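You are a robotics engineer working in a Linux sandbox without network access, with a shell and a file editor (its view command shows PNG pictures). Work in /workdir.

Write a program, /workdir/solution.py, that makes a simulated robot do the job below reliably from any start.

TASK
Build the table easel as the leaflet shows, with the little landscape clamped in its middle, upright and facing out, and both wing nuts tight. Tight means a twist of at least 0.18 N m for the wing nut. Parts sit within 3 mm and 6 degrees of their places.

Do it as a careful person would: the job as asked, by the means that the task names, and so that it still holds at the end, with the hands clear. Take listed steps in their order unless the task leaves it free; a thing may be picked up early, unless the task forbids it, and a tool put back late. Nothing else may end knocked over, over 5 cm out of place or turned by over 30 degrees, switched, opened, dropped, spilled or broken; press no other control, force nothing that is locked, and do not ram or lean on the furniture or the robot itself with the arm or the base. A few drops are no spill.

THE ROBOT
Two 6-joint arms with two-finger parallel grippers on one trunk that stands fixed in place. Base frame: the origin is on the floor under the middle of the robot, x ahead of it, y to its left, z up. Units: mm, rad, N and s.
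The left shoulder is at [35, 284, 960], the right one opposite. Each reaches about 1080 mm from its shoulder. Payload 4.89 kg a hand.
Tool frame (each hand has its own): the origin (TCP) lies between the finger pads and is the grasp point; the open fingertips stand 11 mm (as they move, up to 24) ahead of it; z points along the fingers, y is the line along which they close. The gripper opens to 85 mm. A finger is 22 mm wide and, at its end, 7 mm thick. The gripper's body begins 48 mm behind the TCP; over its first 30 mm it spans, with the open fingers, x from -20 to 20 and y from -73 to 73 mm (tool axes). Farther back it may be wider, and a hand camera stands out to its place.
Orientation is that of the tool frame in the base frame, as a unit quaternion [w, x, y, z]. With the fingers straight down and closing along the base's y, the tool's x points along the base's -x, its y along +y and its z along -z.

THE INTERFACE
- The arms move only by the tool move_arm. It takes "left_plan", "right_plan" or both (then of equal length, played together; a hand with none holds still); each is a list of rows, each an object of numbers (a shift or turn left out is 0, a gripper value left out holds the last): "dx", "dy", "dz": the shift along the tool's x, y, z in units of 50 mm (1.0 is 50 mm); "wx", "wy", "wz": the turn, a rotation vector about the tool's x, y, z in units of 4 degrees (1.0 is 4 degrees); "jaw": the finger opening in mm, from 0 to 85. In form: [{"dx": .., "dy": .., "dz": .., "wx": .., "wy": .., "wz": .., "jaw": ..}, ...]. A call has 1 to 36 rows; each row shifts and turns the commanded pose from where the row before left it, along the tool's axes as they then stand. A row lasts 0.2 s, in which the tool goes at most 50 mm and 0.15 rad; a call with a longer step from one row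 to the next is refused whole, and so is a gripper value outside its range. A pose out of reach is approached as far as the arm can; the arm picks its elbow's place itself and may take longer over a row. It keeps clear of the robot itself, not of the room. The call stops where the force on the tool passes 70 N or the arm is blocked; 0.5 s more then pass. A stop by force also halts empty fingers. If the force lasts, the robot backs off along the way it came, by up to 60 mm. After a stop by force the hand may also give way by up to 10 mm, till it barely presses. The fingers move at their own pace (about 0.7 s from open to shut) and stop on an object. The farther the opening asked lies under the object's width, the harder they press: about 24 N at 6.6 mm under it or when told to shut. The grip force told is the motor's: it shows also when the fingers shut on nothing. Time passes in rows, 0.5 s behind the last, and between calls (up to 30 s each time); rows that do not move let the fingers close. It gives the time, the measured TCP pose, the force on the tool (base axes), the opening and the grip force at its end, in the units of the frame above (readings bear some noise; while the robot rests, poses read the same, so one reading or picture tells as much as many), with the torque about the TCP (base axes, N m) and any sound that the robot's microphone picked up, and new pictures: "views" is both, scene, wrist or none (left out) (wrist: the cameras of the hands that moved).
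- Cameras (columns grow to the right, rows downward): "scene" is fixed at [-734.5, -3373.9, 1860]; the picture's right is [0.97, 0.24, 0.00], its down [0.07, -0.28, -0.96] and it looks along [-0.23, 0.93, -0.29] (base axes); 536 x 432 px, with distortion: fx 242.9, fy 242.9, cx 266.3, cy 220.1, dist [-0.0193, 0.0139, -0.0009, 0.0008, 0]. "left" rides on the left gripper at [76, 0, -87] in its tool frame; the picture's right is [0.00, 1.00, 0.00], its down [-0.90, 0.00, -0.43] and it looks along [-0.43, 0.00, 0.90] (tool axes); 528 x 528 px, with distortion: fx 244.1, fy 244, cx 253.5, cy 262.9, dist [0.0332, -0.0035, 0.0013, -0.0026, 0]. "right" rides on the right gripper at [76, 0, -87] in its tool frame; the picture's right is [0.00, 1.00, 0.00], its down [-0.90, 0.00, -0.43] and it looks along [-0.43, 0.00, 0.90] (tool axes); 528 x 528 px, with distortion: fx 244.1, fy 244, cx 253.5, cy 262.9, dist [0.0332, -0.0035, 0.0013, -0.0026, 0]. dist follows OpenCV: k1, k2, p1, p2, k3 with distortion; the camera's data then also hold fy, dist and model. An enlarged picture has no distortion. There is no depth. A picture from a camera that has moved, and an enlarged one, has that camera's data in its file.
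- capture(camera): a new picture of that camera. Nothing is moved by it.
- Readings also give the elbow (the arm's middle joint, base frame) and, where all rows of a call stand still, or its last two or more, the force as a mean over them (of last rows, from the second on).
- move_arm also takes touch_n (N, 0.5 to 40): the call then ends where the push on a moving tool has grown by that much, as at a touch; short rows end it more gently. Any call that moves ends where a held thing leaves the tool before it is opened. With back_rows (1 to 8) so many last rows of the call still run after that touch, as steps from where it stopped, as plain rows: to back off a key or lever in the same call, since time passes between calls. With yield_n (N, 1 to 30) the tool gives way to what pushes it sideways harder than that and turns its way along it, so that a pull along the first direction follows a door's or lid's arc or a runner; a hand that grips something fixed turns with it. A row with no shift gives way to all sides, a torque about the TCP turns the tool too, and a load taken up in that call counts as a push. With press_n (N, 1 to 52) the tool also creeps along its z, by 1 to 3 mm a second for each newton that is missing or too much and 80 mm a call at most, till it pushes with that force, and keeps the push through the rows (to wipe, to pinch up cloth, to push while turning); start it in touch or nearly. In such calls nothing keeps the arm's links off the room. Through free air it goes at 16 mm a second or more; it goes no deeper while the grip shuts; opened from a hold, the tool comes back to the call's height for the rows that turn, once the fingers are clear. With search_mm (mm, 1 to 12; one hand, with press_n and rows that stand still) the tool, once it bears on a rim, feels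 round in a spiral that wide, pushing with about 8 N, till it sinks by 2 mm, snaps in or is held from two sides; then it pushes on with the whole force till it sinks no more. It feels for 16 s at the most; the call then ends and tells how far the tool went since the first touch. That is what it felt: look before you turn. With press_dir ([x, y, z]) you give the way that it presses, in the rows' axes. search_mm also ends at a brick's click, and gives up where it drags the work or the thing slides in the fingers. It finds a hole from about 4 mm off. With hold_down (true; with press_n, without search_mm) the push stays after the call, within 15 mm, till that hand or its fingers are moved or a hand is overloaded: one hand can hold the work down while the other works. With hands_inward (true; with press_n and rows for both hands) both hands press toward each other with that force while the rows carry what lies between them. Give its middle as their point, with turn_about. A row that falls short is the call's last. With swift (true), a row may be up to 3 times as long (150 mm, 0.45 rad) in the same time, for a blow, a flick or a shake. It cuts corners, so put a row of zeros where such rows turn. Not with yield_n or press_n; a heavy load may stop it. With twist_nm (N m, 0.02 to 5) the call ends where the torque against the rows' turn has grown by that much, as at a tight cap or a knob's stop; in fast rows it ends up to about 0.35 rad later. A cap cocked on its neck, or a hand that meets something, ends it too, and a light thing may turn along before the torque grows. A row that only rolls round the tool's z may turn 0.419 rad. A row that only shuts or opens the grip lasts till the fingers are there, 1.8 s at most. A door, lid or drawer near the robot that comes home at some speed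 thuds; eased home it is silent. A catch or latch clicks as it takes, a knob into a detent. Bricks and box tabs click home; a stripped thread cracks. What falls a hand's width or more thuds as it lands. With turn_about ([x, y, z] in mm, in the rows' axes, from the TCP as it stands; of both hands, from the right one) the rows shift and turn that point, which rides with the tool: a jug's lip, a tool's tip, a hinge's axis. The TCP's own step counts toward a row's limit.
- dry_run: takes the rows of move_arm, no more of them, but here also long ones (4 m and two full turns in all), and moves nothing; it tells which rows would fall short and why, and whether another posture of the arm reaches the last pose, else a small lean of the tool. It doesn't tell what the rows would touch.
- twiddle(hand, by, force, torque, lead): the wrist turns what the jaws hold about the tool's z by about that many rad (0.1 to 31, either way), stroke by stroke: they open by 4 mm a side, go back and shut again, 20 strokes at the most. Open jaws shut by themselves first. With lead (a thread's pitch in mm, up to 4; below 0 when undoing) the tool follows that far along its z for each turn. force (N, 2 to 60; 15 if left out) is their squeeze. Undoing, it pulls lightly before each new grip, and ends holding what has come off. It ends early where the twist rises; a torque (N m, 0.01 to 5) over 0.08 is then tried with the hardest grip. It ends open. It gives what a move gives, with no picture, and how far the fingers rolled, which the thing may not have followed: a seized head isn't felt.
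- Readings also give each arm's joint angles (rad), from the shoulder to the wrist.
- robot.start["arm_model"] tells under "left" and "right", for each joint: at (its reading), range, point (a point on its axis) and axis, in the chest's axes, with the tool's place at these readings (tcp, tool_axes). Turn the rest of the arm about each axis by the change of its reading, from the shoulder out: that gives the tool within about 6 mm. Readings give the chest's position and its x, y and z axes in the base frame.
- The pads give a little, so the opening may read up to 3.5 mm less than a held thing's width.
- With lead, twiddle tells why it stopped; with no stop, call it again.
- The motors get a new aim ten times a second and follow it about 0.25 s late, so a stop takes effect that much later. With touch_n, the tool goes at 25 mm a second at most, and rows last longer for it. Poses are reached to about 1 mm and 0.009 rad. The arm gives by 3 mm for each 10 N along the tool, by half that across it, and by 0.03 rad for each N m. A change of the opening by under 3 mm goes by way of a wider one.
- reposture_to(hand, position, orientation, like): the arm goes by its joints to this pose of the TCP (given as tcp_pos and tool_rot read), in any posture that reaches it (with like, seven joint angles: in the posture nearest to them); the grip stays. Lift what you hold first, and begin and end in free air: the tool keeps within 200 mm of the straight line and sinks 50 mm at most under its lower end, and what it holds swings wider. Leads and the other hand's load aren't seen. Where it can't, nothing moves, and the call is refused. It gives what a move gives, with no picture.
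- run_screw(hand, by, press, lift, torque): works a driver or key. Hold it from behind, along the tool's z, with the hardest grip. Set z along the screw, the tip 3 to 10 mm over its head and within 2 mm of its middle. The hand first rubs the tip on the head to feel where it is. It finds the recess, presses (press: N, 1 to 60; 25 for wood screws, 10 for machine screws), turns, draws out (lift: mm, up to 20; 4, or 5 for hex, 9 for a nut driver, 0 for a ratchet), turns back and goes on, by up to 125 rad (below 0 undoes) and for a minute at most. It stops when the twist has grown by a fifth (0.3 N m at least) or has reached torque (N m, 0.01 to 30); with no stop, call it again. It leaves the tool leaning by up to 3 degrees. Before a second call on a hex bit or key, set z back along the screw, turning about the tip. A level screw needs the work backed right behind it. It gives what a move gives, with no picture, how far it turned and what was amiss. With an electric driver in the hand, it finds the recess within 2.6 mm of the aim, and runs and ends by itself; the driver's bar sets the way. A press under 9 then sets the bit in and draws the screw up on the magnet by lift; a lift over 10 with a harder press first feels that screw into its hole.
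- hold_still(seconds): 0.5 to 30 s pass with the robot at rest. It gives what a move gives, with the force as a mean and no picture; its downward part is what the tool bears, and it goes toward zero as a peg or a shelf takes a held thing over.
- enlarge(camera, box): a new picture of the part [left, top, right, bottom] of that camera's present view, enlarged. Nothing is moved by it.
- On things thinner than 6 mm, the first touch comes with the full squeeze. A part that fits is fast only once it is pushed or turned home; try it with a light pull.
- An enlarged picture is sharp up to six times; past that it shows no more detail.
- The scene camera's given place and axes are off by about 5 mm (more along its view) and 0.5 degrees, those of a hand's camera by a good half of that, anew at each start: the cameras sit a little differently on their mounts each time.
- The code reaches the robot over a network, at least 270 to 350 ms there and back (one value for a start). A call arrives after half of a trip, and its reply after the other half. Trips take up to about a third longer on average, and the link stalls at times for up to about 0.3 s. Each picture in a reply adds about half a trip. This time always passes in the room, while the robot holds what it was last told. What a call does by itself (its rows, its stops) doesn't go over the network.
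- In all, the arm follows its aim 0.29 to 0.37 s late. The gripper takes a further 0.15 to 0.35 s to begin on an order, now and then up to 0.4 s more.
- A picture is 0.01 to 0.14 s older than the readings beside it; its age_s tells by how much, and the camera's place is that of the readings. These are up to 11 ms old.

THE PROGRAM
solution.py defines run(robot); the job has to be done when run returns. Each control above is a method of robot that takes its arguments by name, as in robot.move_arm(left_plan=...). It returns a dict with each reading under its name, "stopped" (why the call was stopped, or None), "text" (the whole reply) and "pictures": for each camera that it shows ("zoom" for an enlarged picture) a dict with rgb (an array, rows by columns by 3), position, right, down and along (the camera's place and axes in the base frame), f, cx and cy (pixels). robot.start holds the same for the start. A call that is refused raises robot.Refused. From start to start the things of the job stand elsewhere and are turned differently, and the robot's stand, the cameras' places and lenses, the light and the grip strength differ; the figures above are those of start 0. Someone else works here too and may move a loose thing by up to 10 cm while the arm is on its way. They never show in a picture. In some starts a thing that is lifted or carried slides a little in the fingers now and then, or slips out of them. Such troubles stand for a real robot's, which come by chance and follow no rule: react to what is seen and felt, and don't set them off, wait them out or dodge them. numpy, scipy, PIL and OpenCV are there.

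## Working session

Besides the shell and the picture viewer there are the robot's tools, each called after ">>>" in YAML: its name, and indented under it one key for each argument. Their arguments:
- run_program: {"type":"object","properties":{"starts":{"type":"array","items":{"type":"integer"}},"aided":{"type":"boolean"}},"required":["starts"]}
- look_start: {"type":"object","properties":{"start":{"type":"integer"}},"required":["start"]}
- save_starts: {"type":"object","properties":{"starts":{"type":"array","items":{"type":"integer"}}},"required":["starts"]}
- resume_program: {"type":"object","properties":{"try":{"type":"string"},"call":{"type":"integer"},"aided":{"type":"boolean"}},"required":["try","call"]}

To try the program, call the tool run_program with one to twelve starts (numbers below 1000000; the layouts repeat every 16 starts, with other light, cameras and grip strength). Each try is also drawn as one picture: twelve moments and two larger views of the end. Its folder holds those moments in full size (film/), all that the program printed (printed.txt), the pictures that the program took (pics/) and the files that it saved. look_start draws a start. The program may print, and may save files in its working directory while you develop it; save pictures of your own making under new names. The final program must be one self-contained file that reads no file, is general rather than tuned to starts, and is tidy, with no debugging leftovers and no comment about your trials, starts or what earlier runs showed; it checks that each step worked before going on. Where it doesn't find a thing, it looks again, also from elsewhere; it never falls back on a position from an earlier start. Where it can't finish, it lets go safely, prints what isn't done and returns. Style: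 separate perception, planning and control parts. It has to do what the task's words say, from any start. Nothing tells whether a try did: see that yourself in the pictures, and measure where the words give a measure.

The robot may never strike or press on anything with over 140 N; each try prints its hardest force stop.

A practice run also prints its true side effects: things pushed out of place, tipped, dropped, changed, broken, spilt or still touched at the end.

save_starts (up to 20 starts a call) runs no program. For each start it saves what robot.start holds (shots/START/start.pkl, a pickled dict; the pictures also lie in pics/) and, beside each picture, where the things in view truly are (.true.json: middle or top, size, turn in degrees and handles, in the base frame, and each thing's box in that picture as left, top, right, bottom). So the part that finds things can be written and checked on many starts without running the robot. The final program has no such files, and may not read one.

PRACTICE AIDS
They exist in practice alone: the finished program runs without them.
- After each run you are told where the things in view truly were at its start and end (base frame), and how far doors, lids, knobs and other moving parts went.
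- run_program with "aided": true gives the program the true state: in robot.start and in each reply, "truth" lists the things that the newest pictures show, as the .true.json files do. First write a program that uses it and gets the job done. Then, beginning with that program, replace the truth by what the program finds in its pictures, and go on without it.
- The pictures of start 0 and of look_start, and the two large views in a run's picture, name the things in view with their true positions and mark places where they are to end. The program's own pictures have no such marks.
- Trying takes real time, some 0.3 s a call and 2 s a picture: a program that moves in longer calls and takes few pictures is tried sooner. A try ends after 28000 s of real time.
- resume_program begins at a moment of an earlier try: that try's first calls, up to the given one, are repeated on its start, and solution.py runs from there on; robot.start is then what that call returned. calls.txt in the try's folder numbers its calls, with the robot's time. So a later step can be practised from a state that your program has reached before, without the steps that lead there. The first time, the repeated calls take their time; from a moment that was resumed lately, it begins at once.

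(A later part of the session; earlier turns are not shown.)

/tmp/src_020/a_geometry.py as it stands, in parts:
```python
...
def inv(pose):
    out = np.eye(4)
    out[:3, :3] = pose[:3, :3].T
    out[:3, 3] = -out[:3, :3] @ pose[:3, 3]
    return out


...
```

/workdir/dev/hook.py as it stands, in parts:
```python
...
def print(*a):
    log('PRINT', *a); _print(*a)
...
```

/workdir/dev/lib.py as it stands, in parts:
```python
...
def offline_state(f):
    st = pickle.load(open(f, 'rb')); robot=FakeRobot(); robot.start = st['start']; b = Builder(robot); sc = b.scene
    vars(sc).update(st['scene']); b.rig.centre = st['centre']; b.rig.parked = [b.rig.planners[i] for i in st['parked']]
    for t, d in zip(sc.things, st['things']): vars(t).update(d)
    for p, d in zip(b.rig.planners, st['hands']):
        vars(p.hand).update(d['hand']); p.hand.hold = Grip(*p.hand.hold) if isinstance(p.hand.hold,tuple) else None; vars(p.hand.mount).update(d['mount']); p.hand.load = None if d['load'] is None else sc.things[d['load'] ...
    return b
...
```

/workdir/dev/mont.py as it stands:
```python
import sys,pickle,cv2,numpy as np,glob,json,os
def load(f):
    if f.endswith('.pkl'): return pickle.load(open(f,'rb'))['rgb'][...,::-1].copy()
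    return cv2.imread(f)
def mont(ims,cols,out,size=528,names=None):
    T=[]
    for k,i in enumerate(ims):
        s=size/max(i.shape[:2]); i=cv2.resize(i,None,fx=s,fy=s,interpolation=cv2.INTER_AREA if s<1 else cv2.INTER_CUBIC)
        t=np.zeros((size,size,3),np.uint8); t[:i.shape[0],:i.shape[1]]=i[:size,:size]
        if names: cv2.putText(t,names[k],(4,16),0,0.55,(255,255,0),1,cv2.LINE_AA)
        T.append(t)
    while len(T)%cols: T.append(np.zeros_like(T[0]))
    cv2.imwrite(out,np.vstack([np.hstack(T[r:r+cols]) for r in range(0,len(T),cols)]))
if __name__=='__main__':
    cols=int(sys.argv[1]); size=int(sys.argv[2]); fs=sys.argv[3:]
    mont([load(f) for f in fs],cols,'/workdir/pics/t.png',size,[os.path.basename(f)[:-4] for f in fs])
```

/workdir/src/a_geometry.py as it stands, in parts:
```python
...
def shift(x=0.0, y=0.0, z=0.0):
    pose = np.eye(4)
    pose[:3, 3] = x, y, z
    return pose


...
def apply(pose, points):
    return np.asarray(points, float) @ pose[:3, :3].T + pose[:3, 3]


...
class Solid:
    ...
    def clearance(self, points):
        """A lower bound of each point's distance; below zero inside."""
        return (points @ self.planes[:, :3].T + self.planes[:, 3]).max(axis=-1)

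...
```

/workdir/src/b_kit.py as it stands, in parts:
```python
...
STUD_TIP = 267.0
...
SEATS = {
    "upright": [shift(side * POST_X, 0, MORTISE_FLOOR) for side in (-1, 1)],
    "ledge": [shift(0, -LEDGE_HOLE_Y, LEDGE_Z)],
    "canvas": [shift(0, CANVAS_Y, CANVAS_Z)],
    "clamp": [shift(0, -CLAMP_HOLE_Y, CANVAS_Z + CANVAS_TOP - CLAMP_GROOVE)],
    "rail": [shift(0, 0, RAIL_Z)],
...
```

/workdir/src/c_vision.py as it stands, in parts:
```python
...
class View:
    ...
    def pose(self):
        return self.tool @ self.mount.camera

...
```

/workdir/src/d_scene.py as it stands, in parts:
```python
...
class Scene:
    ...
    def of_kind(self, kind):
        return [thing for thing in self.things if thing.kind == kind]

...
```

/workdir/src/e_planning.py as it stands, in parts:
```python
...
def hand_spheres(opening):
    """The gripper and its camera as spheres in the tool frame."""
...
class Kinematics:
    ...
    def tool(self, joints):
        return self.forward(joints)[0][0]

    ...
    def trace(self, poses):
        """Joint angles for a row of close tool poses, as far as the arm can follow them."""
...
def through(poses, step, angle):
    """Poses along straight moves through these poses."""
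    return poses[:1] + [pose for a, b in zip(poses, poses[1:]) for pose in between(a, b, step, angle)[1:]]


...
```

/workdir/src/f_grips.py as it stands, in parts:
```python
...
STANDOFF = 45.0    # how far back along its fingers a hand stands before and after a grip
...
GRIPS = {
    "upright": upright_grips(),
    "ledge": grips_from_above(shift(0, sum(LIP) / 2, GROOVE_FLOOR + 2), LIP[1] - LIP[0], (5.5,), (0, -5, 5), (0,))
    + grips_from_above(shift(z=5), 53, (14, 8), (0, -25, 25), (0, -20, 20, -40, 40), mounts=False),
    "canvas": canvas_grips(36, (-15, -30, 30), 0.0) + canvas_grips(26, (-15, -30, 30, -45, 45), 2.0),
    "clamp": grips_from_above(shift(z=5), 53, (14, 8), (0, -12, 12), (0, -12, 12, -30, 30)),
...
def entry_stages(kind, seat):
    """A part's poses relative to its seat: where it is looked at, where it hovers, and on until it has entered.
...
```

```bash
cd /workdir; cat src/d_scene.py
```

```text
# ======================================================================================
# Perception, part 3: what is known of the things on the table.
# ======================================================================================

class Thing:
    """A part or other thing; its pose is None while it is lost or in a hand."""

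    def __init__(self, kind):
        self.kind, self.shape = kind, SHAPES[kind]
        self.pose = None
        self.seat = None
        self.rest = RESTS[kind][0]

    @property
    def corners(self):
        return apply(self.pose, self.shape.corners)

    @property
    def middle(self):
        return (self.corners.min(axis=0) + self.corners.max(axis=0)) / 2


def upright_frame(shape, pose):
    """In the shape's frame: a frame under its middle with the axes of the robot's base."""
    corners = apply(pose, shape.corners)
    return inv(pose) @ shift(*corners.mean(axis=0)[:2], corners[:, 2].min())


def sliding(shape, pose, distance, angle, height=0.0):
    """The freedom of a thing that may have slid and turned on the table."""
    return freedom_in(upright_frame(shape, pose), (distance, distance, height), (0, 0, angle))


def best_views(shape, pose, views, blockers, count=4):
    """The views that show most of a shape, largest."""
    def worth(view):
        edges = Edges(shape, pose, view, blockers)
        return np.linalg.norm(edges.pull, axis=1).sum()
    return sorted(views, key=worth, reverse=True)[:count] if len(views) > count else views


class Scene:
    """The table, the things on it, and the room that they leave."""

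    CLUTTER_HEIGHT = 115.0
    LIKE, SURE = 0.62, 0.8    # likenesses that tell a thing, and that it lies flat
    # For some things a colour, the share of it that they should show, and the points on them that show it.
    MARKS = {"upright": (brassy, 0.25, box_corners((-1, 1), (-1, 1), (250, 256, 262))),
             "nut": (brassy, 0.25, np.vstack([circle((0, 0, 10.8), 5.5, 6), box_corners((-13, 13), (0,), (12, 15))])),
             "canvas": (painted, 0.25, box_corners((-60, -20, 20, 60), (-8.2,), (40, 70, 100))),
             "leaflet": (papery, 0.7, np.array([(x, 0.362 * z - 97, z) for x in range(-190, 200, 38)
                                                for z in (15, 90, 165, 240)]))}

    def __init__(self, headroom, elbowroom):
        self.headroom = headroom    # the height under which all counts as taken until the table is surveyed
        self.elbowroom = elbowroom  # and how far an arm may reach until the leaflet has shown where the wall is
        self.table = None
        self.clutter = self.patch = self.wall = None
        self.shunned = []           # points of the table where a part could not be put down
        self.holder_empty = False
        kinds = "base canvas holder leaflet ledge clamp rail upright upright nut nut".split()
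        self.things = [Thing(kind) for kind in kinds]
        self.base, self.canvas, self.holder, self.leaflet = self.things[:4]

    def of_kind(self, kind):
        return [thing for thing in self.things if thing.kind == kind]

    def placed(self, but=()):
        return [thing for thing in self.things if thing.pose is not None and thing not in but]

    def easel(self):
        return [self.base] + [thing for thing in self.things if thing.seat is not None]

    def move_easel(self, pose):
        """Note a new pose of the base; the mounted parts go along."""
        motion = pose @ inv(self.base.pose)
        for part in self.easel():
            part.pose = motion @ part.pose

    def face_out(self):
        """The base is the same both ways round: call the side toward the robot and away from the leaflet its front."""
        if self.base.pose[:2, 1] @ (self.leaflet.pose[:2, 1] + unit(self.base.pose[:2, 3])) < 0:
            self.base.pose = self.base.pose @ turn("z", 180)

    def open_seats(self, kind):
        taken = [thing.seat[:3, 3] for thing in self.of_kind(kind) if thing.seat is not None]
        return [seat for seat in SEATS[kind] if not any(np.allclose(seat[:3, 3], spot) for spot in taken)]

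    def seat_pose(self, kind, seat, spot):
        """Where a seat is, going by the parts that bear it, and of the two studs by that nearer to the spot."""
        if kind == "upright":
            return self.base.pose @ seat
        if kind == "canvas":
            ledge = self.of_kind("ledge")[0]
            pose = ledge.pose @ inv(ledge.seat) @ seat
            return pose @ shift(x=-(inv(self.base.pose) @ pose)[0, 3])
        if kind == "nut":
            holes = apply(self.of_kind("rail")[0].pose, box_corners((-POST_X, POST_X), (0,), (RAIL_TOP,)))
            pose = self.base.pose @ seat
            pose[:2, 3] = min(holes, key=lambda hole: np.linalg.norm(hole - pose[:3, 3]))[:2]
            return pose
        posts = sorted(self.of_kind("upright"), key=lambda post: post.seat[0, 3])
        tips = [apply(post.pose, (0, 0, STUD_TIP)) for post in posts]
        across = self.of_kind("clamp")[0].pose[:3, 0] if kind == "rail" else tips[1] - tips[0]
        frame = shift(*np.mean(tips, axis=0)) @ turn("z", math.atan2(across[1], across[0]) / DEG) @ shift(z=-STUD_Z)
        if kind == "rail":
            near = np.argmin([np.linalg.norm(tip - spot) for tip in tips])
            frame[:3, 3] += tips[near] - apply(frame, (posts[near].seat[0, 3], 0, STUD_Z))
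        return frame @ seat

    def blockers(self, *but):
        return [(thing.shape, thing.pose) for thing in self.placed(but)]

    def gaps(self, spheres, ignore=()):
        """Each sphere's clearance."""
        points = spheres[..., :3].reshape(-1, 3)
        gaps = points[:, 2] - (self.table if self.clutter is not None else self.headroom)
        if "table" in ignore:
            gaps += 1000
        for thing in self.placed(ignore):
            local = apply(inv(thing.pose), points)
            near = (np.maximum(thing.shape.low - local, local - thing.shape.high) < 90).all(axis=1)
            for solid in thing.shape.solids if near.any() else ():
                gaps[near] = np.minimum(gaps[near], solid.clearance(local[near]))
        if self.wall is not None:
            gaps = np.minimum(gaps, self.wall_gaps(points))
        if self.clutter is not None:
            above = points[:, 2] - self.table - self.CLUTTER_HEIGHT
            low = above < 90
            beside = self.clutter.query(points[low, :2], distance_upper_bound=90)[0]
            gaps[low] = np.minimum(gaps[low], np.hypot(np.maximum(above[low], 0), beside) - 2)
        return gaps.reshape(spheres.shape[:-1]) - spheres[..., 3]

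    def wall_gaps(self, points):
        """Clearance from the wall, and from the shelves and cupboards that may line it on either side of the work."""
        x, y, z = apply(inv(self.wall), points).T
        shelves, cupboards = -150 - y, np.maximum(-370 - y, z - 350)
        return np.minimum(110 - y, np.maximum(630 - np.abs(x), np.minimum(shelves, cupboards)))

    def mark_ground(self):
        """Note the patch of the table that the things have shown to be there, and the wall behind the leaflet.

        The long things lie roughly square to that wall.
        """
        long_things = [inv(self.leaflet.pose) @ thing.pose for thing in self.placed(self.of_kind("nut") + [self.holder])]
        square = np.angle(np.exp(4j * DEG * np.array([heading(pose) for pose in long_things])).sum(), deg=True) / 4
        self.wall = self.leaflet.pose @ turn("z", square)
        corners = np.vstack([thing.corners for thing in self.placed([self.leaflet])])[:, :2]
        self.patch = ConvexHull(corners).equations

    def overhang(self, points):
        """How far each point lies outside the patch."""
        return (points[..., :2] @ self.patch[:, :2].T + self.patch[:, 2]).max(axis=-1)

    def supports(self, thing, poses):
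        """At which of these poses the middle half of a thing lies over the patch."""
        core = (thing.shape.corners + thing.shape.corners.mean(axis=0)) / 2
        return self.overhang(np.einsum("nij,kj->nki", poses[:, :3, :3], core) + poses[:, None, :3, 3]).max(axis=1) < 0

    def spots(self, thing):
        """Points of the patch with some room around them for a thing."""
        points = Ground(self.base.middle, 500, 22.0).level(self.table).reshape(-1, 3)
        points = points[self.overhang(points) < -10]
        for spot in self.shunned:
            points = points[np.linalg.norm(points - spot, axis=1) > 70]
        return points[self.gaps(np.c_[points + 10 * UP, 0 * points[:, 0]], [thing, "table"]) > 20]

    def map_clutter(self, views):
        ground = Ground(self.base.middle, 640, 4.0)
        patches = vivid_patches(views, ground, self.table, self.blockers())
        self.clutter = cKDTree(np.vstack([patches, ground.xy[0, 0] - 1e4]))

    def is_taken(self, thing, pose):
        """Whether the thing, at this pose, would lie in another."""
        points = apply(pose, thing.shape.points[::5] * 0.8 + thing.shape.corners.mean(axis=0) * 0.2)
        inside = np.zeros(len(points), bool)
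        for other in self.placed([thing, self.holder]):
            for solid in other.shape.solids:
                inside |= solid.clearance(apply(inv(other.pose), points)) < 2.0
        return inside.mean() > (0.4 if thing.kind == "nut" else 0.12)

    def likeness(self, thing, pose, views):
        """How well the views bear out the thing at a pose, from 0 to 1: by its edges, and its colour if it tells."""
        blockers = self.blockers(thing)
        score = agreement(thing.shape, pose, best_views(thing.shape, pose, views, blockers), blockers)
        if thing is self.leaflet:
            score = min(1.0, 1.6 * score)
        if thing.kind in self.MARKS:
            colour = self.colouring(thing, pose, views)
            score *= 0.8 if colour is None else 0.5 + 0.5 * colour
        return score

    def colouring(self, thing, pose, views):
        """How well the views show a thing's telling colour at a pose, from 0 to 1. None if they hardly show its place."""
        test, full, points = self.MARKS[thing.kind]
        opaque = [(thing.shape, pose)] if thing in (self.canvas, self.leaflet) else []
        share = colour_share(test, pose, points, views, self.blockers(thing) + opaque)
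        return share and ramp(share, 0.4 * full, full)

    def is_reversed(self, views):
        """Whether the views show the canvas to face the other way than was thought."""
        front, back = (self.colouring(self.canvas, self.canvas.pose @ turn("z", yaw), views) for yaw in (0, 180))
        return (0.3 if back is None else back) > (0.3 if front is None else front)

    def places(self, thing, rest, views, centre, radius):
        blockers = self.blockers(thing)
        if thing is self.leaflet:
            return leaflet_places(views, Ground(centre, radius + 100, 4.0), self.table, 4, blockers)
        if thing.kind == "nut":
            places = nut_places(views, Ground(centre, radius), self.table, 7, blockers)
            yaws = (0,) if lean(rest) < 45 else (-30, 0, 30, 150, 180, 210)
            return [place @ turn("z", yaw) for place in places for yaw in yaws]
        yaws = np.arange(0, 360 if thing.kind in ONE_SIDED else 180, 2.5)
        places = outline_places(thing.shape, rest, yaws, views, Ground(centre, radius), self.table, 7)
        return places + [place @ turn("z", 180) for place in places if thing.kind in ONE_SIDED]

    def fit_resting(self, thing, guess, views):
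        """The pose near a guess at which the views show a thing that rests on the table."""
        distance, angle = {"nut": (3, 8), "leaflet": (10, 1.5)}.get(thing.kind, (3, 1.5))
        blockers = self.blockers(thing)
        return fit_pose(thing.shape, guess, best_views(thing.shape, guess, views, blockers),
                        sliding(thing.shape, guess, distance, angle), blockers)

    def rests(self, thing):
        """How a thing may rest unless it has toppled."""
        return [shift(z=HOLDER_FLOOR)] if thing is self.canvas and not self.holder_empty else RESTS[thing.kind]

    def candidates(self, thing, views, centre, radius, rests=None):
        """Poses on the table at which the views may show a thing, as (likeness, pose), best first."""
        guesses = [place @ rest for rest in rests or self.rests(thing)
                   for place in self.places(thing, rest, views, centre, radius)]
        poses = [self.fit_resting(thing, guess, views) for guess in guesses if not self.is_taken(thing, guess)]
        return sorted(((self.likeness(thing, pose, views), pose) for pose in poses), key=first, reverse=True)

    def fit_fallen(self, thing, guess, views):
        """The pose near a rough guess at which the views show a thing that may lean on another."""
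        shifts, turns = np.array([(2, 2, 2), (14, 14, 8)] if thing.kind == "nut" else [(10, 4, 5), (4, 4, 3)])
        blockers = self.blockers(thing)
        views = best_views(thing.shape, guess, views, blockers)
        for loose in (1.0, 0.5):
            freedom = freedom_in(shift(*thing.shape.corners.mean(axis=0)), loose * shifts, loose * turns)
            guess = fit_pose(thing.shape, guess, views, freedom, blockers)
        return guess

    def suspects(self, thing, views, centre, radius):
        """The best pose at each place where the views may show a fallen thing, as (likeness, pose), best first."""
        shape, blockers = thing.shape, self.blockers(thing)
        found = self.candidates(thing, views, centre, radius, self.rests(thing) + TOPPLED[thing.kind])
        if found and found[0][0] < self.SURE:
            poses = [self.fit_fallen(thing, pose, views) for _, pose in found[:6]]
            found += [(self.likeness(thing, pose, views) - 0.05, pose) for pose in poses if is_propped(thing.kind, pose)]
        found = sorted((pair for pair in found if not self.is_taken(thing, pair[1])), key=first, reverse=True)
        best = []
        while found:
            middles = np.array([apply(pose, shape.corners.mean(axis=0)) for _, pose in found])
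            here = np.linalg.norm(middles - middles[0], axis=1) < 30
            rivals = [pair for pair in itertools.compress(found, here) if pair[0] > found[0][0] - 0.15]
            views_here = best_views(shape, found[0][1], views, blockers)
            best.append(max(rivals, key=lambda pair: evidence(shape, pair[1], views_here, blockers)))
            found = list(itertools.compress(found, ~here))
        return best

    def find(self, things, views, centre, radius):
        """Look for the lost ones of these things. Returns those that are still lost."""
        for kind in dict.fromkeys(thing.kind for thing in things if thing.pose is None):
            lost = [thing for thing in things if thing.kind == kind and thing.pose is None]
            for likeness, pose in self.candidates(lost[0], views, centre, radius):
                if lost and likeness > self.LIKE and not self.is_taken(lost[0], pose):
                    self.put(lost.pop(0), pose)
        return [thing for thing in things if thing.pose is None]

    def put(self, thing, pose):
        """Note where a loose thing lies. The canvas's holder is under it until it is first taken out."""
        thing.pose = pose
        thing.rest = nearest_rest(thing.kind, pose)
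        if thing is self.canvas and not self.holder_empty:
            self.holder.pose = raised(pose, -HOLDER_FLOOR)
```

```bash
cd /workdir; cat src/h_looking.py; cat dev/lib.py; grep -E 'fit upright' runs/043_start134/log.txt | cut -c1-200 | tail -8;  grep -E 'fit upright' runs/043_start143/log.txt | cut -c1-200 | tail -8
```

```text
# ======================================================================================
# Control, part 2: taking the cameras to where they can find and follow things.
# ======================================================================================

# How far each part may sit off in its seat: shifts (mm) and turns (degrees) along its axes.
PLAY = {"upright": ((0.25, 0.25, 0.3), (0.5, 0.6, 0.7)), "ledge": ((0.6, 0.6, 0.4), (0.5, 0.3, 0.4)),
        "canvas": ((2.0, 0.7, 0.4), (1.0, 0.3, 0.5)), "clamp": ((0.6, 0.6, 0.4), (0.5, 0.3, 0.4)),
        "rail": ((1.0, 1.0, 0.4), (0.4, 0.3, 0.8)), "nut": ((0.5, 0.5, 1.0), (1.0, 1.0, 4.0))}
SAG = 0.3    # degrees by which the weight on the ledge draws the uprights forward in their mortises


class Looker:
    """Keeps the scene true to the table."""

    def __init__(self, rig):
        self.rig, self.scene = rig, rig.scene
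        self.vouched = None    # a thing that shows poorly from close by, but that a search found in its place

    def visit(self, planner, options, take):
        """Go to each (tool pose, joint angles) option, the nearest next, and take pictures there."""
        options, views = list(options), []
        while options:
            pose, _ = options.pop(int(np.argmin([planner.travel(joints) for _, joints in options])))
            try:
                self.rig.go(planner, pose)
            except NoWay as trouble:
                print(trouble)
                continue
            views.append(take())
        return views

    def ring(self, planner, centre):
        """Wide views outward from over a point of the table, four ways."""
        options = []
        for bearing in range(0, 360, 90):
            for radius in (300, 220, 140):
                target = centre + apply(turn("z", bearing), (radius, 0, 0))
                poses = planner.view_poses(target, (470,), (20,), (bearing + 180, bearing + 160, bearing + 200))
                if poses:
                    options.append(poses[0])
                    break
        return self.visit(planner, options, planner.hand.picture)

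    def measure_table(self, planner):
        """Two views side by side, and the level on which they agree."""
        hand, target = planner.hand, self.rig.centre - 280 * UP
        options = planner.view_poses(target, (470, 520), (20,))
        if not options:
            raise Trouble("there is no place to see the table from")
        pose, _ = min(options, key=lambda option: planner.travel(option[1]))
        inward = unit((planner.arm.foot - pose[:3, 3]) * (1, 1, 0))
        views = []
        for spot in (pose, shift(*(110 * np.cross(UP, inward) + 15 * inward)) @ pose):
            self.rig.go(planner, spot, 85.0)
            views.append(hand.picture())
        return views, table_height(views, target)

    def find_base(self, views, centre):
        """The base, and with it the table's true height, which may lie a little off the centre's."""
        scene, base, best = self.scene, self.scene.base, (0.0, None)
        for offset in (-6, -20, 8, -34):
            scene.table = centre[2] + offset
            for _, pose in scene.candidates(base, views, centre, 400)[:2]:
                pose = fit_pose(base.shape, pose, views, sliding(base.shape, pose, 3, 1, 6))
                best = max(best, (scene.likeness(base, pose, views), pose), key=first)
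            if best[0] > 0.6:
                break
        if best[0] < 0.35:
            raise Trouble("the base is not to be seen")
        base.pose = best[1]
        scene.table = base.pose[2, 3]

    def look_around_base(self, planner):
        """Wide and close views of the base from five places, as unlike as the arm can reach."""
        hand, base = planner.hand, self.scene.base
        options = planner.view_poses(base.middle, (400, 480, 560), (10, 35, 52))

        def novelty(option):
            pose = option[0]
            return min(gap_between(pose, other)[1] + 1.5 * lean(inv(pose) @ other) for other, _ in chosen) \
                - 0.05 * np.linalg.norm(pose[:3, 3] - base.middle)

        chosen = sorted(options, key=lambda option: planner.travel(option[1]))[:1]
        while len(chosen) < min(5, len(options)):
            chosen.append(max(options, key=novelty))
        views = self.visit(planner, chosen, lambda: (hand.picture(), hand.close_up(base.corners, 20)))
        if len(views) < 2:
            raise Trouble(f"the {hand.side} hand cannot see the base")
        return zip(*views)

    def calibrate(self, planner):
        """Look at the base from several sides and correct the camera's mount. Returns the wide views."""
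        scene, base, mount = self.scene, self.scene.base, planner.hand.mount
        for _ in range(3):
            wide, close = self.look_around_base(planner)
            blockers = scene.blockers(base)
            pose = fit_pose(base.shape, base.pose, wide, sliding(base.shape, base.pose, 10, 2, 12), blockers)
            pose = calibrate(mount, base.shape, pose, close, sliding(base.shape, pose, 5, 2, 5), blockers)
            if agreement(base.shape, pose, close, blockers) > 0.6:
                scene.move_easel(pose)
                mount.table_colour = table_colour(wide, pose[:3, 3], pose[2, 3])
                planner.hand.calibrated = True
                return list(wide)
            mount.correction = np.eye(4)
            self.find_easel(wide)
        raise Trouble(f"the {planner.hand.side} hand's views of the base do not agree")

    def survey(self):
        """Find the table and all things on it."""
        scene, planner = self.scene, self.rig.surveyor()
        views, level = self.measure_table(planner)
        centre = np.r_[self.rig.centre[:2], level]
        scene.headroom = level + SHAPES["leaflet"].high[2] + 10
        views += self.ring(planner, centre)
        self.find_base(views, centre)
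        views += self.calibrate(planner)
        scene.table = scene.base.pose[2, 3]
        lost = scene.find([thing for thing in scene.things if thing is not scene.holder], views, centre, 560)
        if lost:
            views += self.sweep(planner)
            scene.find(lost, views, scene.base.middle, 560)
        for thing in scene.leaflet, scene.canvas:
            if thing.pose is None:
                raise Trouble(f"the {thing.kind} is not to be seen")
        scene.map_clutter(views)
        scene.mark_ground()

    def check_loose(self, planner, thing):
        """Fit a thing on the table anew from close by, or else search for it. Returns whether it was in its place."""
        scene, views = self.scene, [planner.hand.close_up(thing.corners)]
        freedom = sliding(thing.shape, thing.pose, 3.0, 8.0 if thing.kind == "nut" else 2.0, 0.5)
        pose = fit_pose(thing.shape, thing.pose, views, freedom, scene.blockers(thing))
        vouched, self.vouched = self.vouched, None
        moved = np.linalg.norm(apply(pose, thing.shape.corners) - thing.corners, axis=1).mean()
        if scene.likeness(thing, pose, views) > (0.36 if moved < 6 else scene.LIKE):
            scene.put(thing, pose)
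        elif thing is not vouched:
            middle = thing.middle
            self.relocate(planner, thing, middle)
            self.vouched = thing if np.linalg.norm(thing.middle - middle) < 5 else None
            return False
        return True

    def look_over(self, planner, centre, count, take=None):
        """Views of a point of the table, wide unless told otherwise, from a few places as unlike as the arm can reach."""
        options = planner.view_poses(centre, (340, 430, 520), (10, 30, 45))
        chosen = sorted(options, key=lambda option: planner.travel(option[1]))[:1]

        def novelty(option):
            eye = (option[0] @ planner.hand.mount.camera)[:3, 3]
            apart = min(np.linalg.norm(eye - (other @ planner.hand.mount.camera)[:3, 3]) for other, _ in chosen)
            return min(apart, 220) - 0.4 * np.linalg.norm(eye - centre) - 30 * planner.travel(option[1])

        while len(chosen) < min(count, len(options)):
            chosen.append(max(options, key=novelty))
        return self.visit(planner, chosen, take or planner.hand.picture)

    def sweep(self, planner):
        """Wide views of the whole table, from around the base."""
        return self.look_over(planner, self.scene.base.middle, 3) + self.ring(planner, self.scene.base.middle)

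    def relocate(self, planner, thing, near):
        """Find a thing that is not where it was: near that point first, then all over the table."""
        scene, centre = self.scene, np.r_[near[:2], self.scene.table]
        thing.pose = None
        views = self.look_over(planner, centre, 2)
        if self.is_seated(thing, views) or self.examine(planner, thing, views, centre, 240):
            return
        views += self.sweep(planner)
        if not self.is_seated(thing, views) and not self.examine(planner, thing, views, scene.base.middle, 560):
            raise Trouble(f"the {thing.kind} is lost")

    def examine(self, planner, thing, views, centre, radius):
        """Go through the places where the views may show a lost thing, from close by if in doubt.

        Returns whether the thing was found.
        """
        scene = self.scene
        for likeness, pose in scene.suspects(thing, views, centre, radius)[:3]:
            if 0.3 < likeness < 0.76 or likeness > 0.3 and flips_from(thing.kind, pose):
                corners = apply(pose, thing.shape.corners)
                middle, size = corners.mean(axis=0), np.ptp(corners, axis=0).max()
                close = self.look_over(planner, middle, 2, functools.partial(planner.hand.close_up, corners, 25.0))
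                likeness, pose = (close and scene.suspects(thing, close, middle, 25 + size * 0.6) or [(0.0, None)])[0]
            if likeness > scene.LIKE:
                scene.put(thing, pose)
                if thing is scene.canvas:
                    self.check_facing(planner)
                return True
        return False

    def check_facing(self, planner):
        """See from before or behind which side of the canvas is painted. The wrong way round, it is not mounted."""
        canvas = self.scene.canvas
        bearings = heading(canvas.pose) + np.array([-125, -90, -55, 55, 90, 125])
        options = planner.view_poses(canvas.middle, (300, 380, 460), (35, 50), bearings)
        nearest = sorted(options, key=lambda option: planner.travel(option[1]))[:1]
        if self.scene.is_reversed(self.visit(planner, nearest, planner.hand.picture)):
            canvas.pose, canvas.seat = canvas.pose @ turn("z", 180), None

    def is_seated(self, thing, views):
        """Whether a lost part has dropped into its seat; if so, that is noted."""
        scene = self.scene
        for seat in scene.open_seats(thing.kind) if thing.kind != "nut" else ():
            pose = fit_pose(thing.shape, scene.base.pose @ seat, views, freedom_in(np.eye(4), (1.5,) * 3, (1,) * 3),
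                            scene.blockers())
            if scene.likeness(thing, pose, views) > scene.LIKE:
                thing.pose, thing.seat = pose, seat
                return True
        return False

    def find_easel(self, views):
        """Find the base, which is not where it was."""
        scene, parts = self.scene, self.scene.easel()
        poses = [part.pose for part in parts]
        for part in parts:
            part.pose = None
        found = scene.candidates(scene.base, views, poses[0][:3, 3], 240)
        for part, pose in zip(parts, poses):
            part.pose = pose
        if not found or found[0][0] < 0.4:
            raise Trouble("the base is lost")
        scene.move_easel(max((found[0][1], found[0][1] @ turn("z", 180)), key=lambda pose: pose[:3, 0] @ poses[0][:3, 0]))

    def relocate_easel(self):
        """See where the easel stands, with a hand whose view no part blocks."""
        planner = next(planner for planner in self.rig.planners if not planner.hand.load)
        views = self.look_over(planner, self.scene.base.middle, 3)
        if self.fit_easel(planner.hand, views, ()) < 0.55:
            self.find_easel(views)

    def fit_load(self, hand, views):
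        """Fit the held part anew, from farther off if it has slid. Returns how well it agrees with the views."""
        shape, guess, blockers = hand.load.shape, views[-1].tool @ hand.held, self.scene.blockers()
        turns = {"ledge": (1.0, 1.5, 0.3), "nut": (0.5, 1.5, 4.0)}.get(hand.load.kind, (0.1, 1.5, 0.1))
        best, score, strained = guess, -1.0, False
        for loose in (1.0, 3.0, 7.0):
            freedom = freedom_in(inv(hand.held), (1.5 * loose, 0.7, 1.2 * loose), np.multiply(turns, (1, loose, 1)))
            pose = fit_pose(shape, guess, views, freedom, blockers)
            share = agreement(shape, pose, views, blockers)
            if share > score + (-0.03 if strained else 0.06 + loose / 70):
                best, score = pose, share
            strained = gap_between(guess, best)[0] > 2 * loose
            if score > 0.8 and not strained:
                break
        hand.hold = hand.hold._replace(pose=inv(best) @ views[-1].tool)
        return score

    def fit_easel(self, hand, views, kinds):
        """Fit the base anew, and then the mounted parts of these kinds. Returns how well the easel agrees."""
        scene, base = self.scene, self.scene.base
        load = [(hand.load.shape, hand.tool @ hand.held)] if hand.load else []
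        blockers = scene.blockers(base) + load
        pose, score = base.pose, -1.0
        for loose in (1.0, 4.0):
            fitted = fit_pose(base.shape, base.pose, views, sliding(base.shape, base.pose, loose, loose / 2, 0.3), blockers)
            share = agreement(base.shape, fitted, views, blockers, credit=3.0)
            if share > score + 0.08:
                pose, score = fitted, share
            if score > 0.85:
                break
        scene.move_easel(pose)
        outlines = visible_edges(base.shape, pose, views, blockers)
        sag = 0.0 if scene.open_seats("ledge") else SAG
        for part in scene.easel():
            if part.kind in kinds:
                blockers = scene.blockers(part) + load
                guess = base.pose @ turn("x", sag) @ part.seat if part.kind == "upright" else part.pose
                part.pose = fit_pose(part.shape, guess, views, freedom_in(np.eye(4), *PLAY[part.kind]), blockers)
                outlines += visible_edges(part.shape, part.pose, views, blockers)
        return share_found(outlines, credit=3.0)

    def fit_stud(self, hand, seat, views):
        """A nut's seat, moved from the middle of the rail's hole to where the stud stands in it."""
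        freedom = freedom_in(np.eye(4), (1.0, 1.0, 0.2), ())
        pose = fit_pose(SHAPES["stud"], seat, views, freedom, [(hand.load.shape, hand.tool @ hand.held)])
        return raised(pose, seat[2, 3] - pose[2, 3])

    def fit_mounted(self, hand, part):
        """Fit a part that was just mounted. Returns its shift from its seat, or None if it is not to be seen there."""
        views, scene = [hand.picture()], self.scene
        self.fit_easel(hand, views, ())
        blockers, guess, score = scene.blockers(part), part.pose, -1.0
        for loose in (1.0, 3.0, 9.0):
            shifts, turns = PLAY[part.kind]
            shifts = np.multiply(shifts, (min(loose, 4.0), 1, loose))
            pose = fit_pose(part.shape, guess, views, freedom_in(np.eye(4), shifts, turns), blockers)
            share = agreement(part.shape, pose, views, blockers)
            if share > score + 0.1:
                part.pose, score = pose, share
        return (inv(scene.base.pose) @ part.pose - part.seat)[:3, 3] if score > 0.3 else None
import sys, glob, json, pickle, time
sys.path.insert(0,'/workdir/dev')
from mont import mont
for f in sorted(glob.glob('/workdir/src/*.py')): exec(compile(open(f).read(),f,'exec'))
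np.set_printoptions(precision=2,suppress=True,linewidth=160)
def truth_of(s):
    th={}
    for c in ['left','right','scene']:
        for t in json.load(open(f'/workdir/shots/{s%16}/pics/000_{c}.true.json'))['things']: th[(t['name'],tuple(t['centre']))]=t
    return list(th.values())
def draw(shape,pose,view,blockers=(),im=None):
    im=np.asarray(view.lens['rgb'])[...,::-1].copy() if im is None else im
    e=Edges(shape,pose,view,blockers)
    if len(e.points)==0: return im
    o,s=e.match(1.5)
    for p,oo,ss in zip(e.pixels,o,s):
        cv2.circle(im,tuple(np.rint(p*16).astype(int)),14,(0,255,0) if abs(oo)<1.8*e.slack and ss>.2 else (0,0,255),-1,cv2.LINE_AA,4)
    return im
def load_survey(s):
    d=pickle.load(open(f'/workdir/data/s{s}.pkl','rb')); st=d['start']; side=d['main']
    m=Mount(pose_from_axes(st['arm_model'][side]['tool_axes'],st[side+'_tcp_pos']),st['pictures'][side])
    return d,m,[View(p,m,85) for p in d['wide']],[View(p,m,85) for p in d['zoom']]
def load_fits(run):
    F=pickle.load(open(f'/workdir/runs/{run}/fits.pkl','rb')); cache={}
    for f in F:
        vs=[]
        for lens,given,corr,col,op in f['views']:
            if id(lens) not in cache:
                m=Mount.__new__(Mount); m.given,m.correction,m.table_colour,m.lens=given,corr,col,lens
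                cache[id(lens)]=View(lens,m,op)
            vs.append(cache[id(lens)])
        f['views']=vs; f['shape']=SHAPES[f['kind']]; f['blockers']=[(SHAPES[k],p) for k,p in f['blockers']]
    return F
class FakeRobot: pass
def offline_state(f):
    st = pickle.load(open(f, 'rb')); robot=FakeRobot(); robot.start = st['start']; b = Builder(robot); sc = b.scene
    vars(sc).update(st['scene']); b.rig.centre = st['centre']; b.rig.parked = [b.rig.planners[i] for i in st['parked']]
    for t, d in zip(sc.things, st['things']): vars(t).update(d)
    for p, d in zip(b.rig.planners, st['hands']):
        vars(p.hand).update(d['hand']); p.hand.hold = Grip(*p.hand.hold) if isinstance(p.hand.hold,tuple) else None; vars(p.hand.mount).update(d['mount']); p.hand.load = None if d['load'] is None else sc.things[d['load']]
    return b
from PIL import Image
def run_views(run, b, lo=1, hi=10**6, zoom=False):
    out=[]
    for f in sorted(glob.glob(f'/workdir/runs/{run}/pics/*.png')):
        n,cam=f.split('/')[-1][:-4].split('_')[:2]
        if not lo<=int(n)<=hi or cam not in ('left','right'): continue
        j=json.load(open(f[:-4]+'.json')); j['rgb']=np.array(Image.open(f).convert('RGB'))
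        hand=b.rig.planners[cam=='right'].hand
        j={**hand.mount.lens, **j}
        v=View(j,hand.mount,85); v.n=int(n); out.append(v)
    return out
def pics_by_call(run):
    calls=[int(l.split()[0]) for l in open(f'/workdir/runs/{run}/calls.txt') if l.split() and l.split()[-1] in ('capture','enlarge')]
    fs=[f for f in sorted(glob.glob(f'/workdir/runs/{run}/pics/*.png'),key=lambda f:int(f.split('/')[-1].split('_')[0])) if not f.split('/')[-1].startswith('000')]
    return dict(zip(calls,fs[-len(calls):])) if len(fs)>=len(calls) else dict(zip(calls[-len(fs):],fs))
def view_of(f,hand,opening):
    j=json.load(open(f[:-4]+'.json')); j['rgb']=np.array(Image.open(f).convert('RGB'))
    return View(j if 'zoom' in f else {**hand.mount.lens,**j},hand.mount,opening)
def last_state(run): return sorted(glob.glob(f'/workdir/runs/{run}/state_*.pkl'),key=lambda f:int(f.split('_')[-1][:-4]))[-1]
    fit upright moved [ 0.  -0.   0.1  0.2  0.1 -0. ] agree 0.81 vs truth [-0.  -0.3  1. ] yaw -0.4 tilt 0.2/0
    fit upright moved [ 0.  -0.   0.4  0.1  0.1  0. ] agree 0.77 vs truth [ 0.1 -0.2  1.3] yaw -0.4 tilt 0.2/0
    fit upright moved [ 0.  -0.   0.5  0.1  0.1  0. ] agree 0.77 vs truth [ 0.2 -0.1  1.5] yaw -0.4 tilt 0.1/0
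    fit upright moved [ 0.1 -0.1  0.8 -0.   0.1  0. ] agree 0.77 vs truth [0.7 2.2 0.8] yaw 0.0 tilt 90.0/90
    fit upright moved [ 1.3 -1.1  0.2 -0.5 -0.   0. ] agree 0.82 vs truth [1.3 0.4 2.2] yaw 0.3 tilt 12.8/13
    fit upright moved [ 0.  -0.1  0.1  0.2  0.1 -0.1] agree 0.91 vs truth [0.5 0.4 1.5] yaw -0.5 tilt 0.3/0
    fit upright moved [ 0.2 -0.   0.5  0.1  0.1 -0. ] agree 0.91 vs truth [0.7 0.6 1.9] yaw -0.4 tilt 0.2/0
    fit upright moved [ 0.2 -0.   0.6  0.1  0.1 -0. ] agree 0.91 vs truth [0.8 0.7 2. ] yaw -0.4 tilt 0.1/0
    fit upright moved [ 4.7  0.   0.7  0.  -1.5 -0. ] agree 0.21 vs truth [100.5   7.9  -0.7] yaw 86.0 tilt 90.0/90
    fit upright moved [ 1.1  0.   2.9  0.  -0.3 -0. ] agree 0.16 vs truth [103.8 -66.6  -0.7] yaw 72.2 tilt 90.0/90
    fit upright moved [-14.4   0.    0.4   0.    2.5   0. ] agree 0.15 vs truth [112.   77.7  -0.7] yaw -5.0 tilt 90.0/90
    fit upright moved [ 0.3  0.   0.   0.  -0.1 -0. ] agree 0.66 vs truth [-0.3 -0.8 -0.6] yaw -0.3 tilt 90.0/90
    fit upright moved [-0.5 -0.6 -0.  -0.4  0.  -0. ] agree 0.95 vs truth [ 0.  -0.7 -0.1] yaw -0.1 tilt 13.2/14
    fit upright moved [ 0.  -0.1  0.1  0.2 -0.1 -0. ] agree 0.91 vs truth [-0.4  0.1 -0.2] yaw 0.0 tilt 0.2/0
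    fit upright moved [ 0.  -0.   0.5  0.1 -0.1 -0. ] agree 0.91 vs truth [-0.2  0.1  0.2] yaw 0.0 tilt 0.1/0
    fit upright moved [ 0.  -0.   0.7  0.  -0.1 -0. ] agree 0.91 vs truth [0.  0.1 0.4] yaw 0.0 tilt 0.1/0
```

```bash
cd /workdir; export OMP_NUM_THREADS=1; cat > dev/r1.py <<'EOF'
from lib import *
for run in ('043_start134','043_start143','043_start135','043_start144','043_start139','043_start131'):
    fs=sorted(glob.glob(f'/workdir/runs/{run}/state_*.pkl'),key=lambda f:int(f.split('_')[-1][:-4]))
    b=offline_state(fs[2]); sc=b.scene; ch=b.chooser
    th=sc.of_kind('ledge')[0]
    print(run, [ (inv(sc.base.pose)@u.pose - u.seat)[:3,3] for u in sc.of_kind('upright')], [apply(inv(sc.base.pose)@u.pose,(0,0,STUD_TIP)) for u in sc.of_kind('upright')])
    seat=SEATS['ledge'][0]
    for pl in b.rig.planners:
        for grip in GRIPS['ledge']:
            if not grip.mounts: continue
            goal=sc.base.pose@seat; tool=goal@grip.pose; stages=entry_stages('ledge',seat)
            poses=[goal@s@grip.pose for s in stages[:2]+stages[-1:]]+[tool]
            path=through(poses,9,4); j=pl.arm.trace(path)
            if len(j)<len(path): print('  ',pl.hand.side,'reach');continue
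            room=pl.clearance(j,hand_spheres(grip.width),[th,'table'],other_aside=True)
            p2=through([tool,tool@shift(z=-STANDOFF)],9,4); j2=pl.arm.trace(p2)
            r2=pl.clearance(j2,hand_spheres(grip.opening),[th,'table'],other_aside=True)
            print('  ',pl.hand.side,'room %.1f at %d/%d retreat %.1f'%(room.min(),room.argmin(),len(room),r2.min()))
EOF
cd dev; python3 r1.py
```

```text
043_start134 [array([ 0.05, -0.06,  0.11]), array([ 0.01, -0.04,  0.09])] [array([ 55.74,  -1.07, 273.11]), array([-54.49,  -0.9 , 273.09])]
   left room 1.7 at 28/33 retreat 1.7
   left room -1.5 at 32/33 retreat -1.5
   left room -0.4 at 32/33 retreat -0.4
   left room 1.9 at 28/33 retreat 1.9
   left room -1.5 at 32/33 retreat -1.5
   left room -0.4 at 32/33 retreat -0.4
   right room 1.7 at 28/33 retreat 1.7
   right room -1.5 at 32/33 retreat -1.5
   right room -0.4 at 32/33 retreat -0.4
   right room 1.9 at 28/33 retreat 1.9
   right room -1.5 at 32/33 retreat -1.5
   right room -0.4 at 32/33 retreat -0.4
043_start143 [array([ 0.  , -0.05,  0.11]), array([-0.02, -0.06,  0.12])] [array([-55.32,  -0.9 , 273.11]), array([ 54.7 ,  -1.22, 273.12])]
   left reach
   left reach
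   left reach
   left reach
   left reach
   left reach
   right room 1.6 at 28/33 retreat 1.6
   right room -0.7 at 32/33 retreat -0.7
   right room -1.2 at 32/33 retreat -1.2
   right room 1.9 at 28/33 retreat 1.9
   right room -0.7 at 32/33 retreat -0.7
   right room -1.2 at 32/33 retreat -1.2
043_start135 [array([0.03, 0.02, 0.14]), array([0.04, 0.03, 0.12])] [array([-54.05,   0.46, 273.14]), array([ 56.18,   1.  , 273.12])]
   left room 3.1 at 32/33 retreat 3.1
   left room -1.9 at 32/33 retreat -1.9
   left room -0.0 at 32/33 retreat -0.0
   left room 3.0 at 32/33 retreat 3.0
   left room -1.9 at 32/33 retreat -1.9
   left room -0.0 at 32/33 retreat -0.0
   right room 3.1 at 32/33 retreat 3.1
   right room -1.9 at 32/33 retreat -1.9
   right room -0.0 at 32/33 retreat -0.0
   right room 3.0 at 32/33 retreat 3.0
   right room -1.9 at 32/33 retreat -1.9
   right room -0.0 at 32/33 retreat -0.0
043_start144 [array([-0.02,  0.04,  0.1 ]), array([0.  , 0.07, 0.17])] [array([-55.21,   1.05, 273.1 ]), array([ 55.03,   1.54, 273.16])]
   left room 3.8 at 32/33 retreat 3.8
   left room -0.8 at 32/33 retreat -0.8
   left room -1.0 at 32/33 retreat -1.0
   left room 3.5 at 32/33 retreat 3.5
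   left room -0.8 at 32/33 retreat -0.8
   left room -1.0 at 32/33 retreat -1.0
   right room 3.8 at 32/33 retreat 3.8
   right room -0.8 at 32/33 retreat -0.8
   right room -1.0 at 32/33 retreat -1.0
   right room 3.5 at 32/33 retreat 3.5
   right room -0.8 at 32/33 retreat -0.8
   right room -1.0 at 32/33 retreat -1.0
043_start139 [array([-0.01,  0.03,  0.05]), array([ 0.02, -0.05,  0.11])] [array([-55.27,   1.08, 273.05]), array([ 55.33,  -0.94, 273.1 ])]
   left reach
   left reach
   left reach
   left reach
   left reach
   left reach
   right room 1.8 at 28/33 retreat 1.8
   right room -0.8 at 32/33 retreat -0.8
   right room -0.8 at 32/33 retreat -0.8
   right room 3.5 at 32/33 retreat 3.5
   right room -0.8 at 32/33 retreat -0.8
   right room -0.8 at 32/33 retreat -0.8
043_start131 [array([-0.01,  0.07,  0.12]), array([0.02, 0.07, 0.1 ])] [array([-55.65,   1.53, 273.12]), array([ 55.04,   1.51, 273.1 ])]
   left reach
   left reach
   left reach
   left reach
   left reach
   left reach
   right room 3.8 at 32/33 retreat 3.8
   right room -0.5 at 32/33 retreat -0.5
   right room -1.0 at 32/33 retreat -1.0
   right room 3.8 at 32/33 retreat 3.8
   right room -0.5 at 32/33 retreat -0.5
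   right room -1.0 at 32/33 retreat -1.0
```

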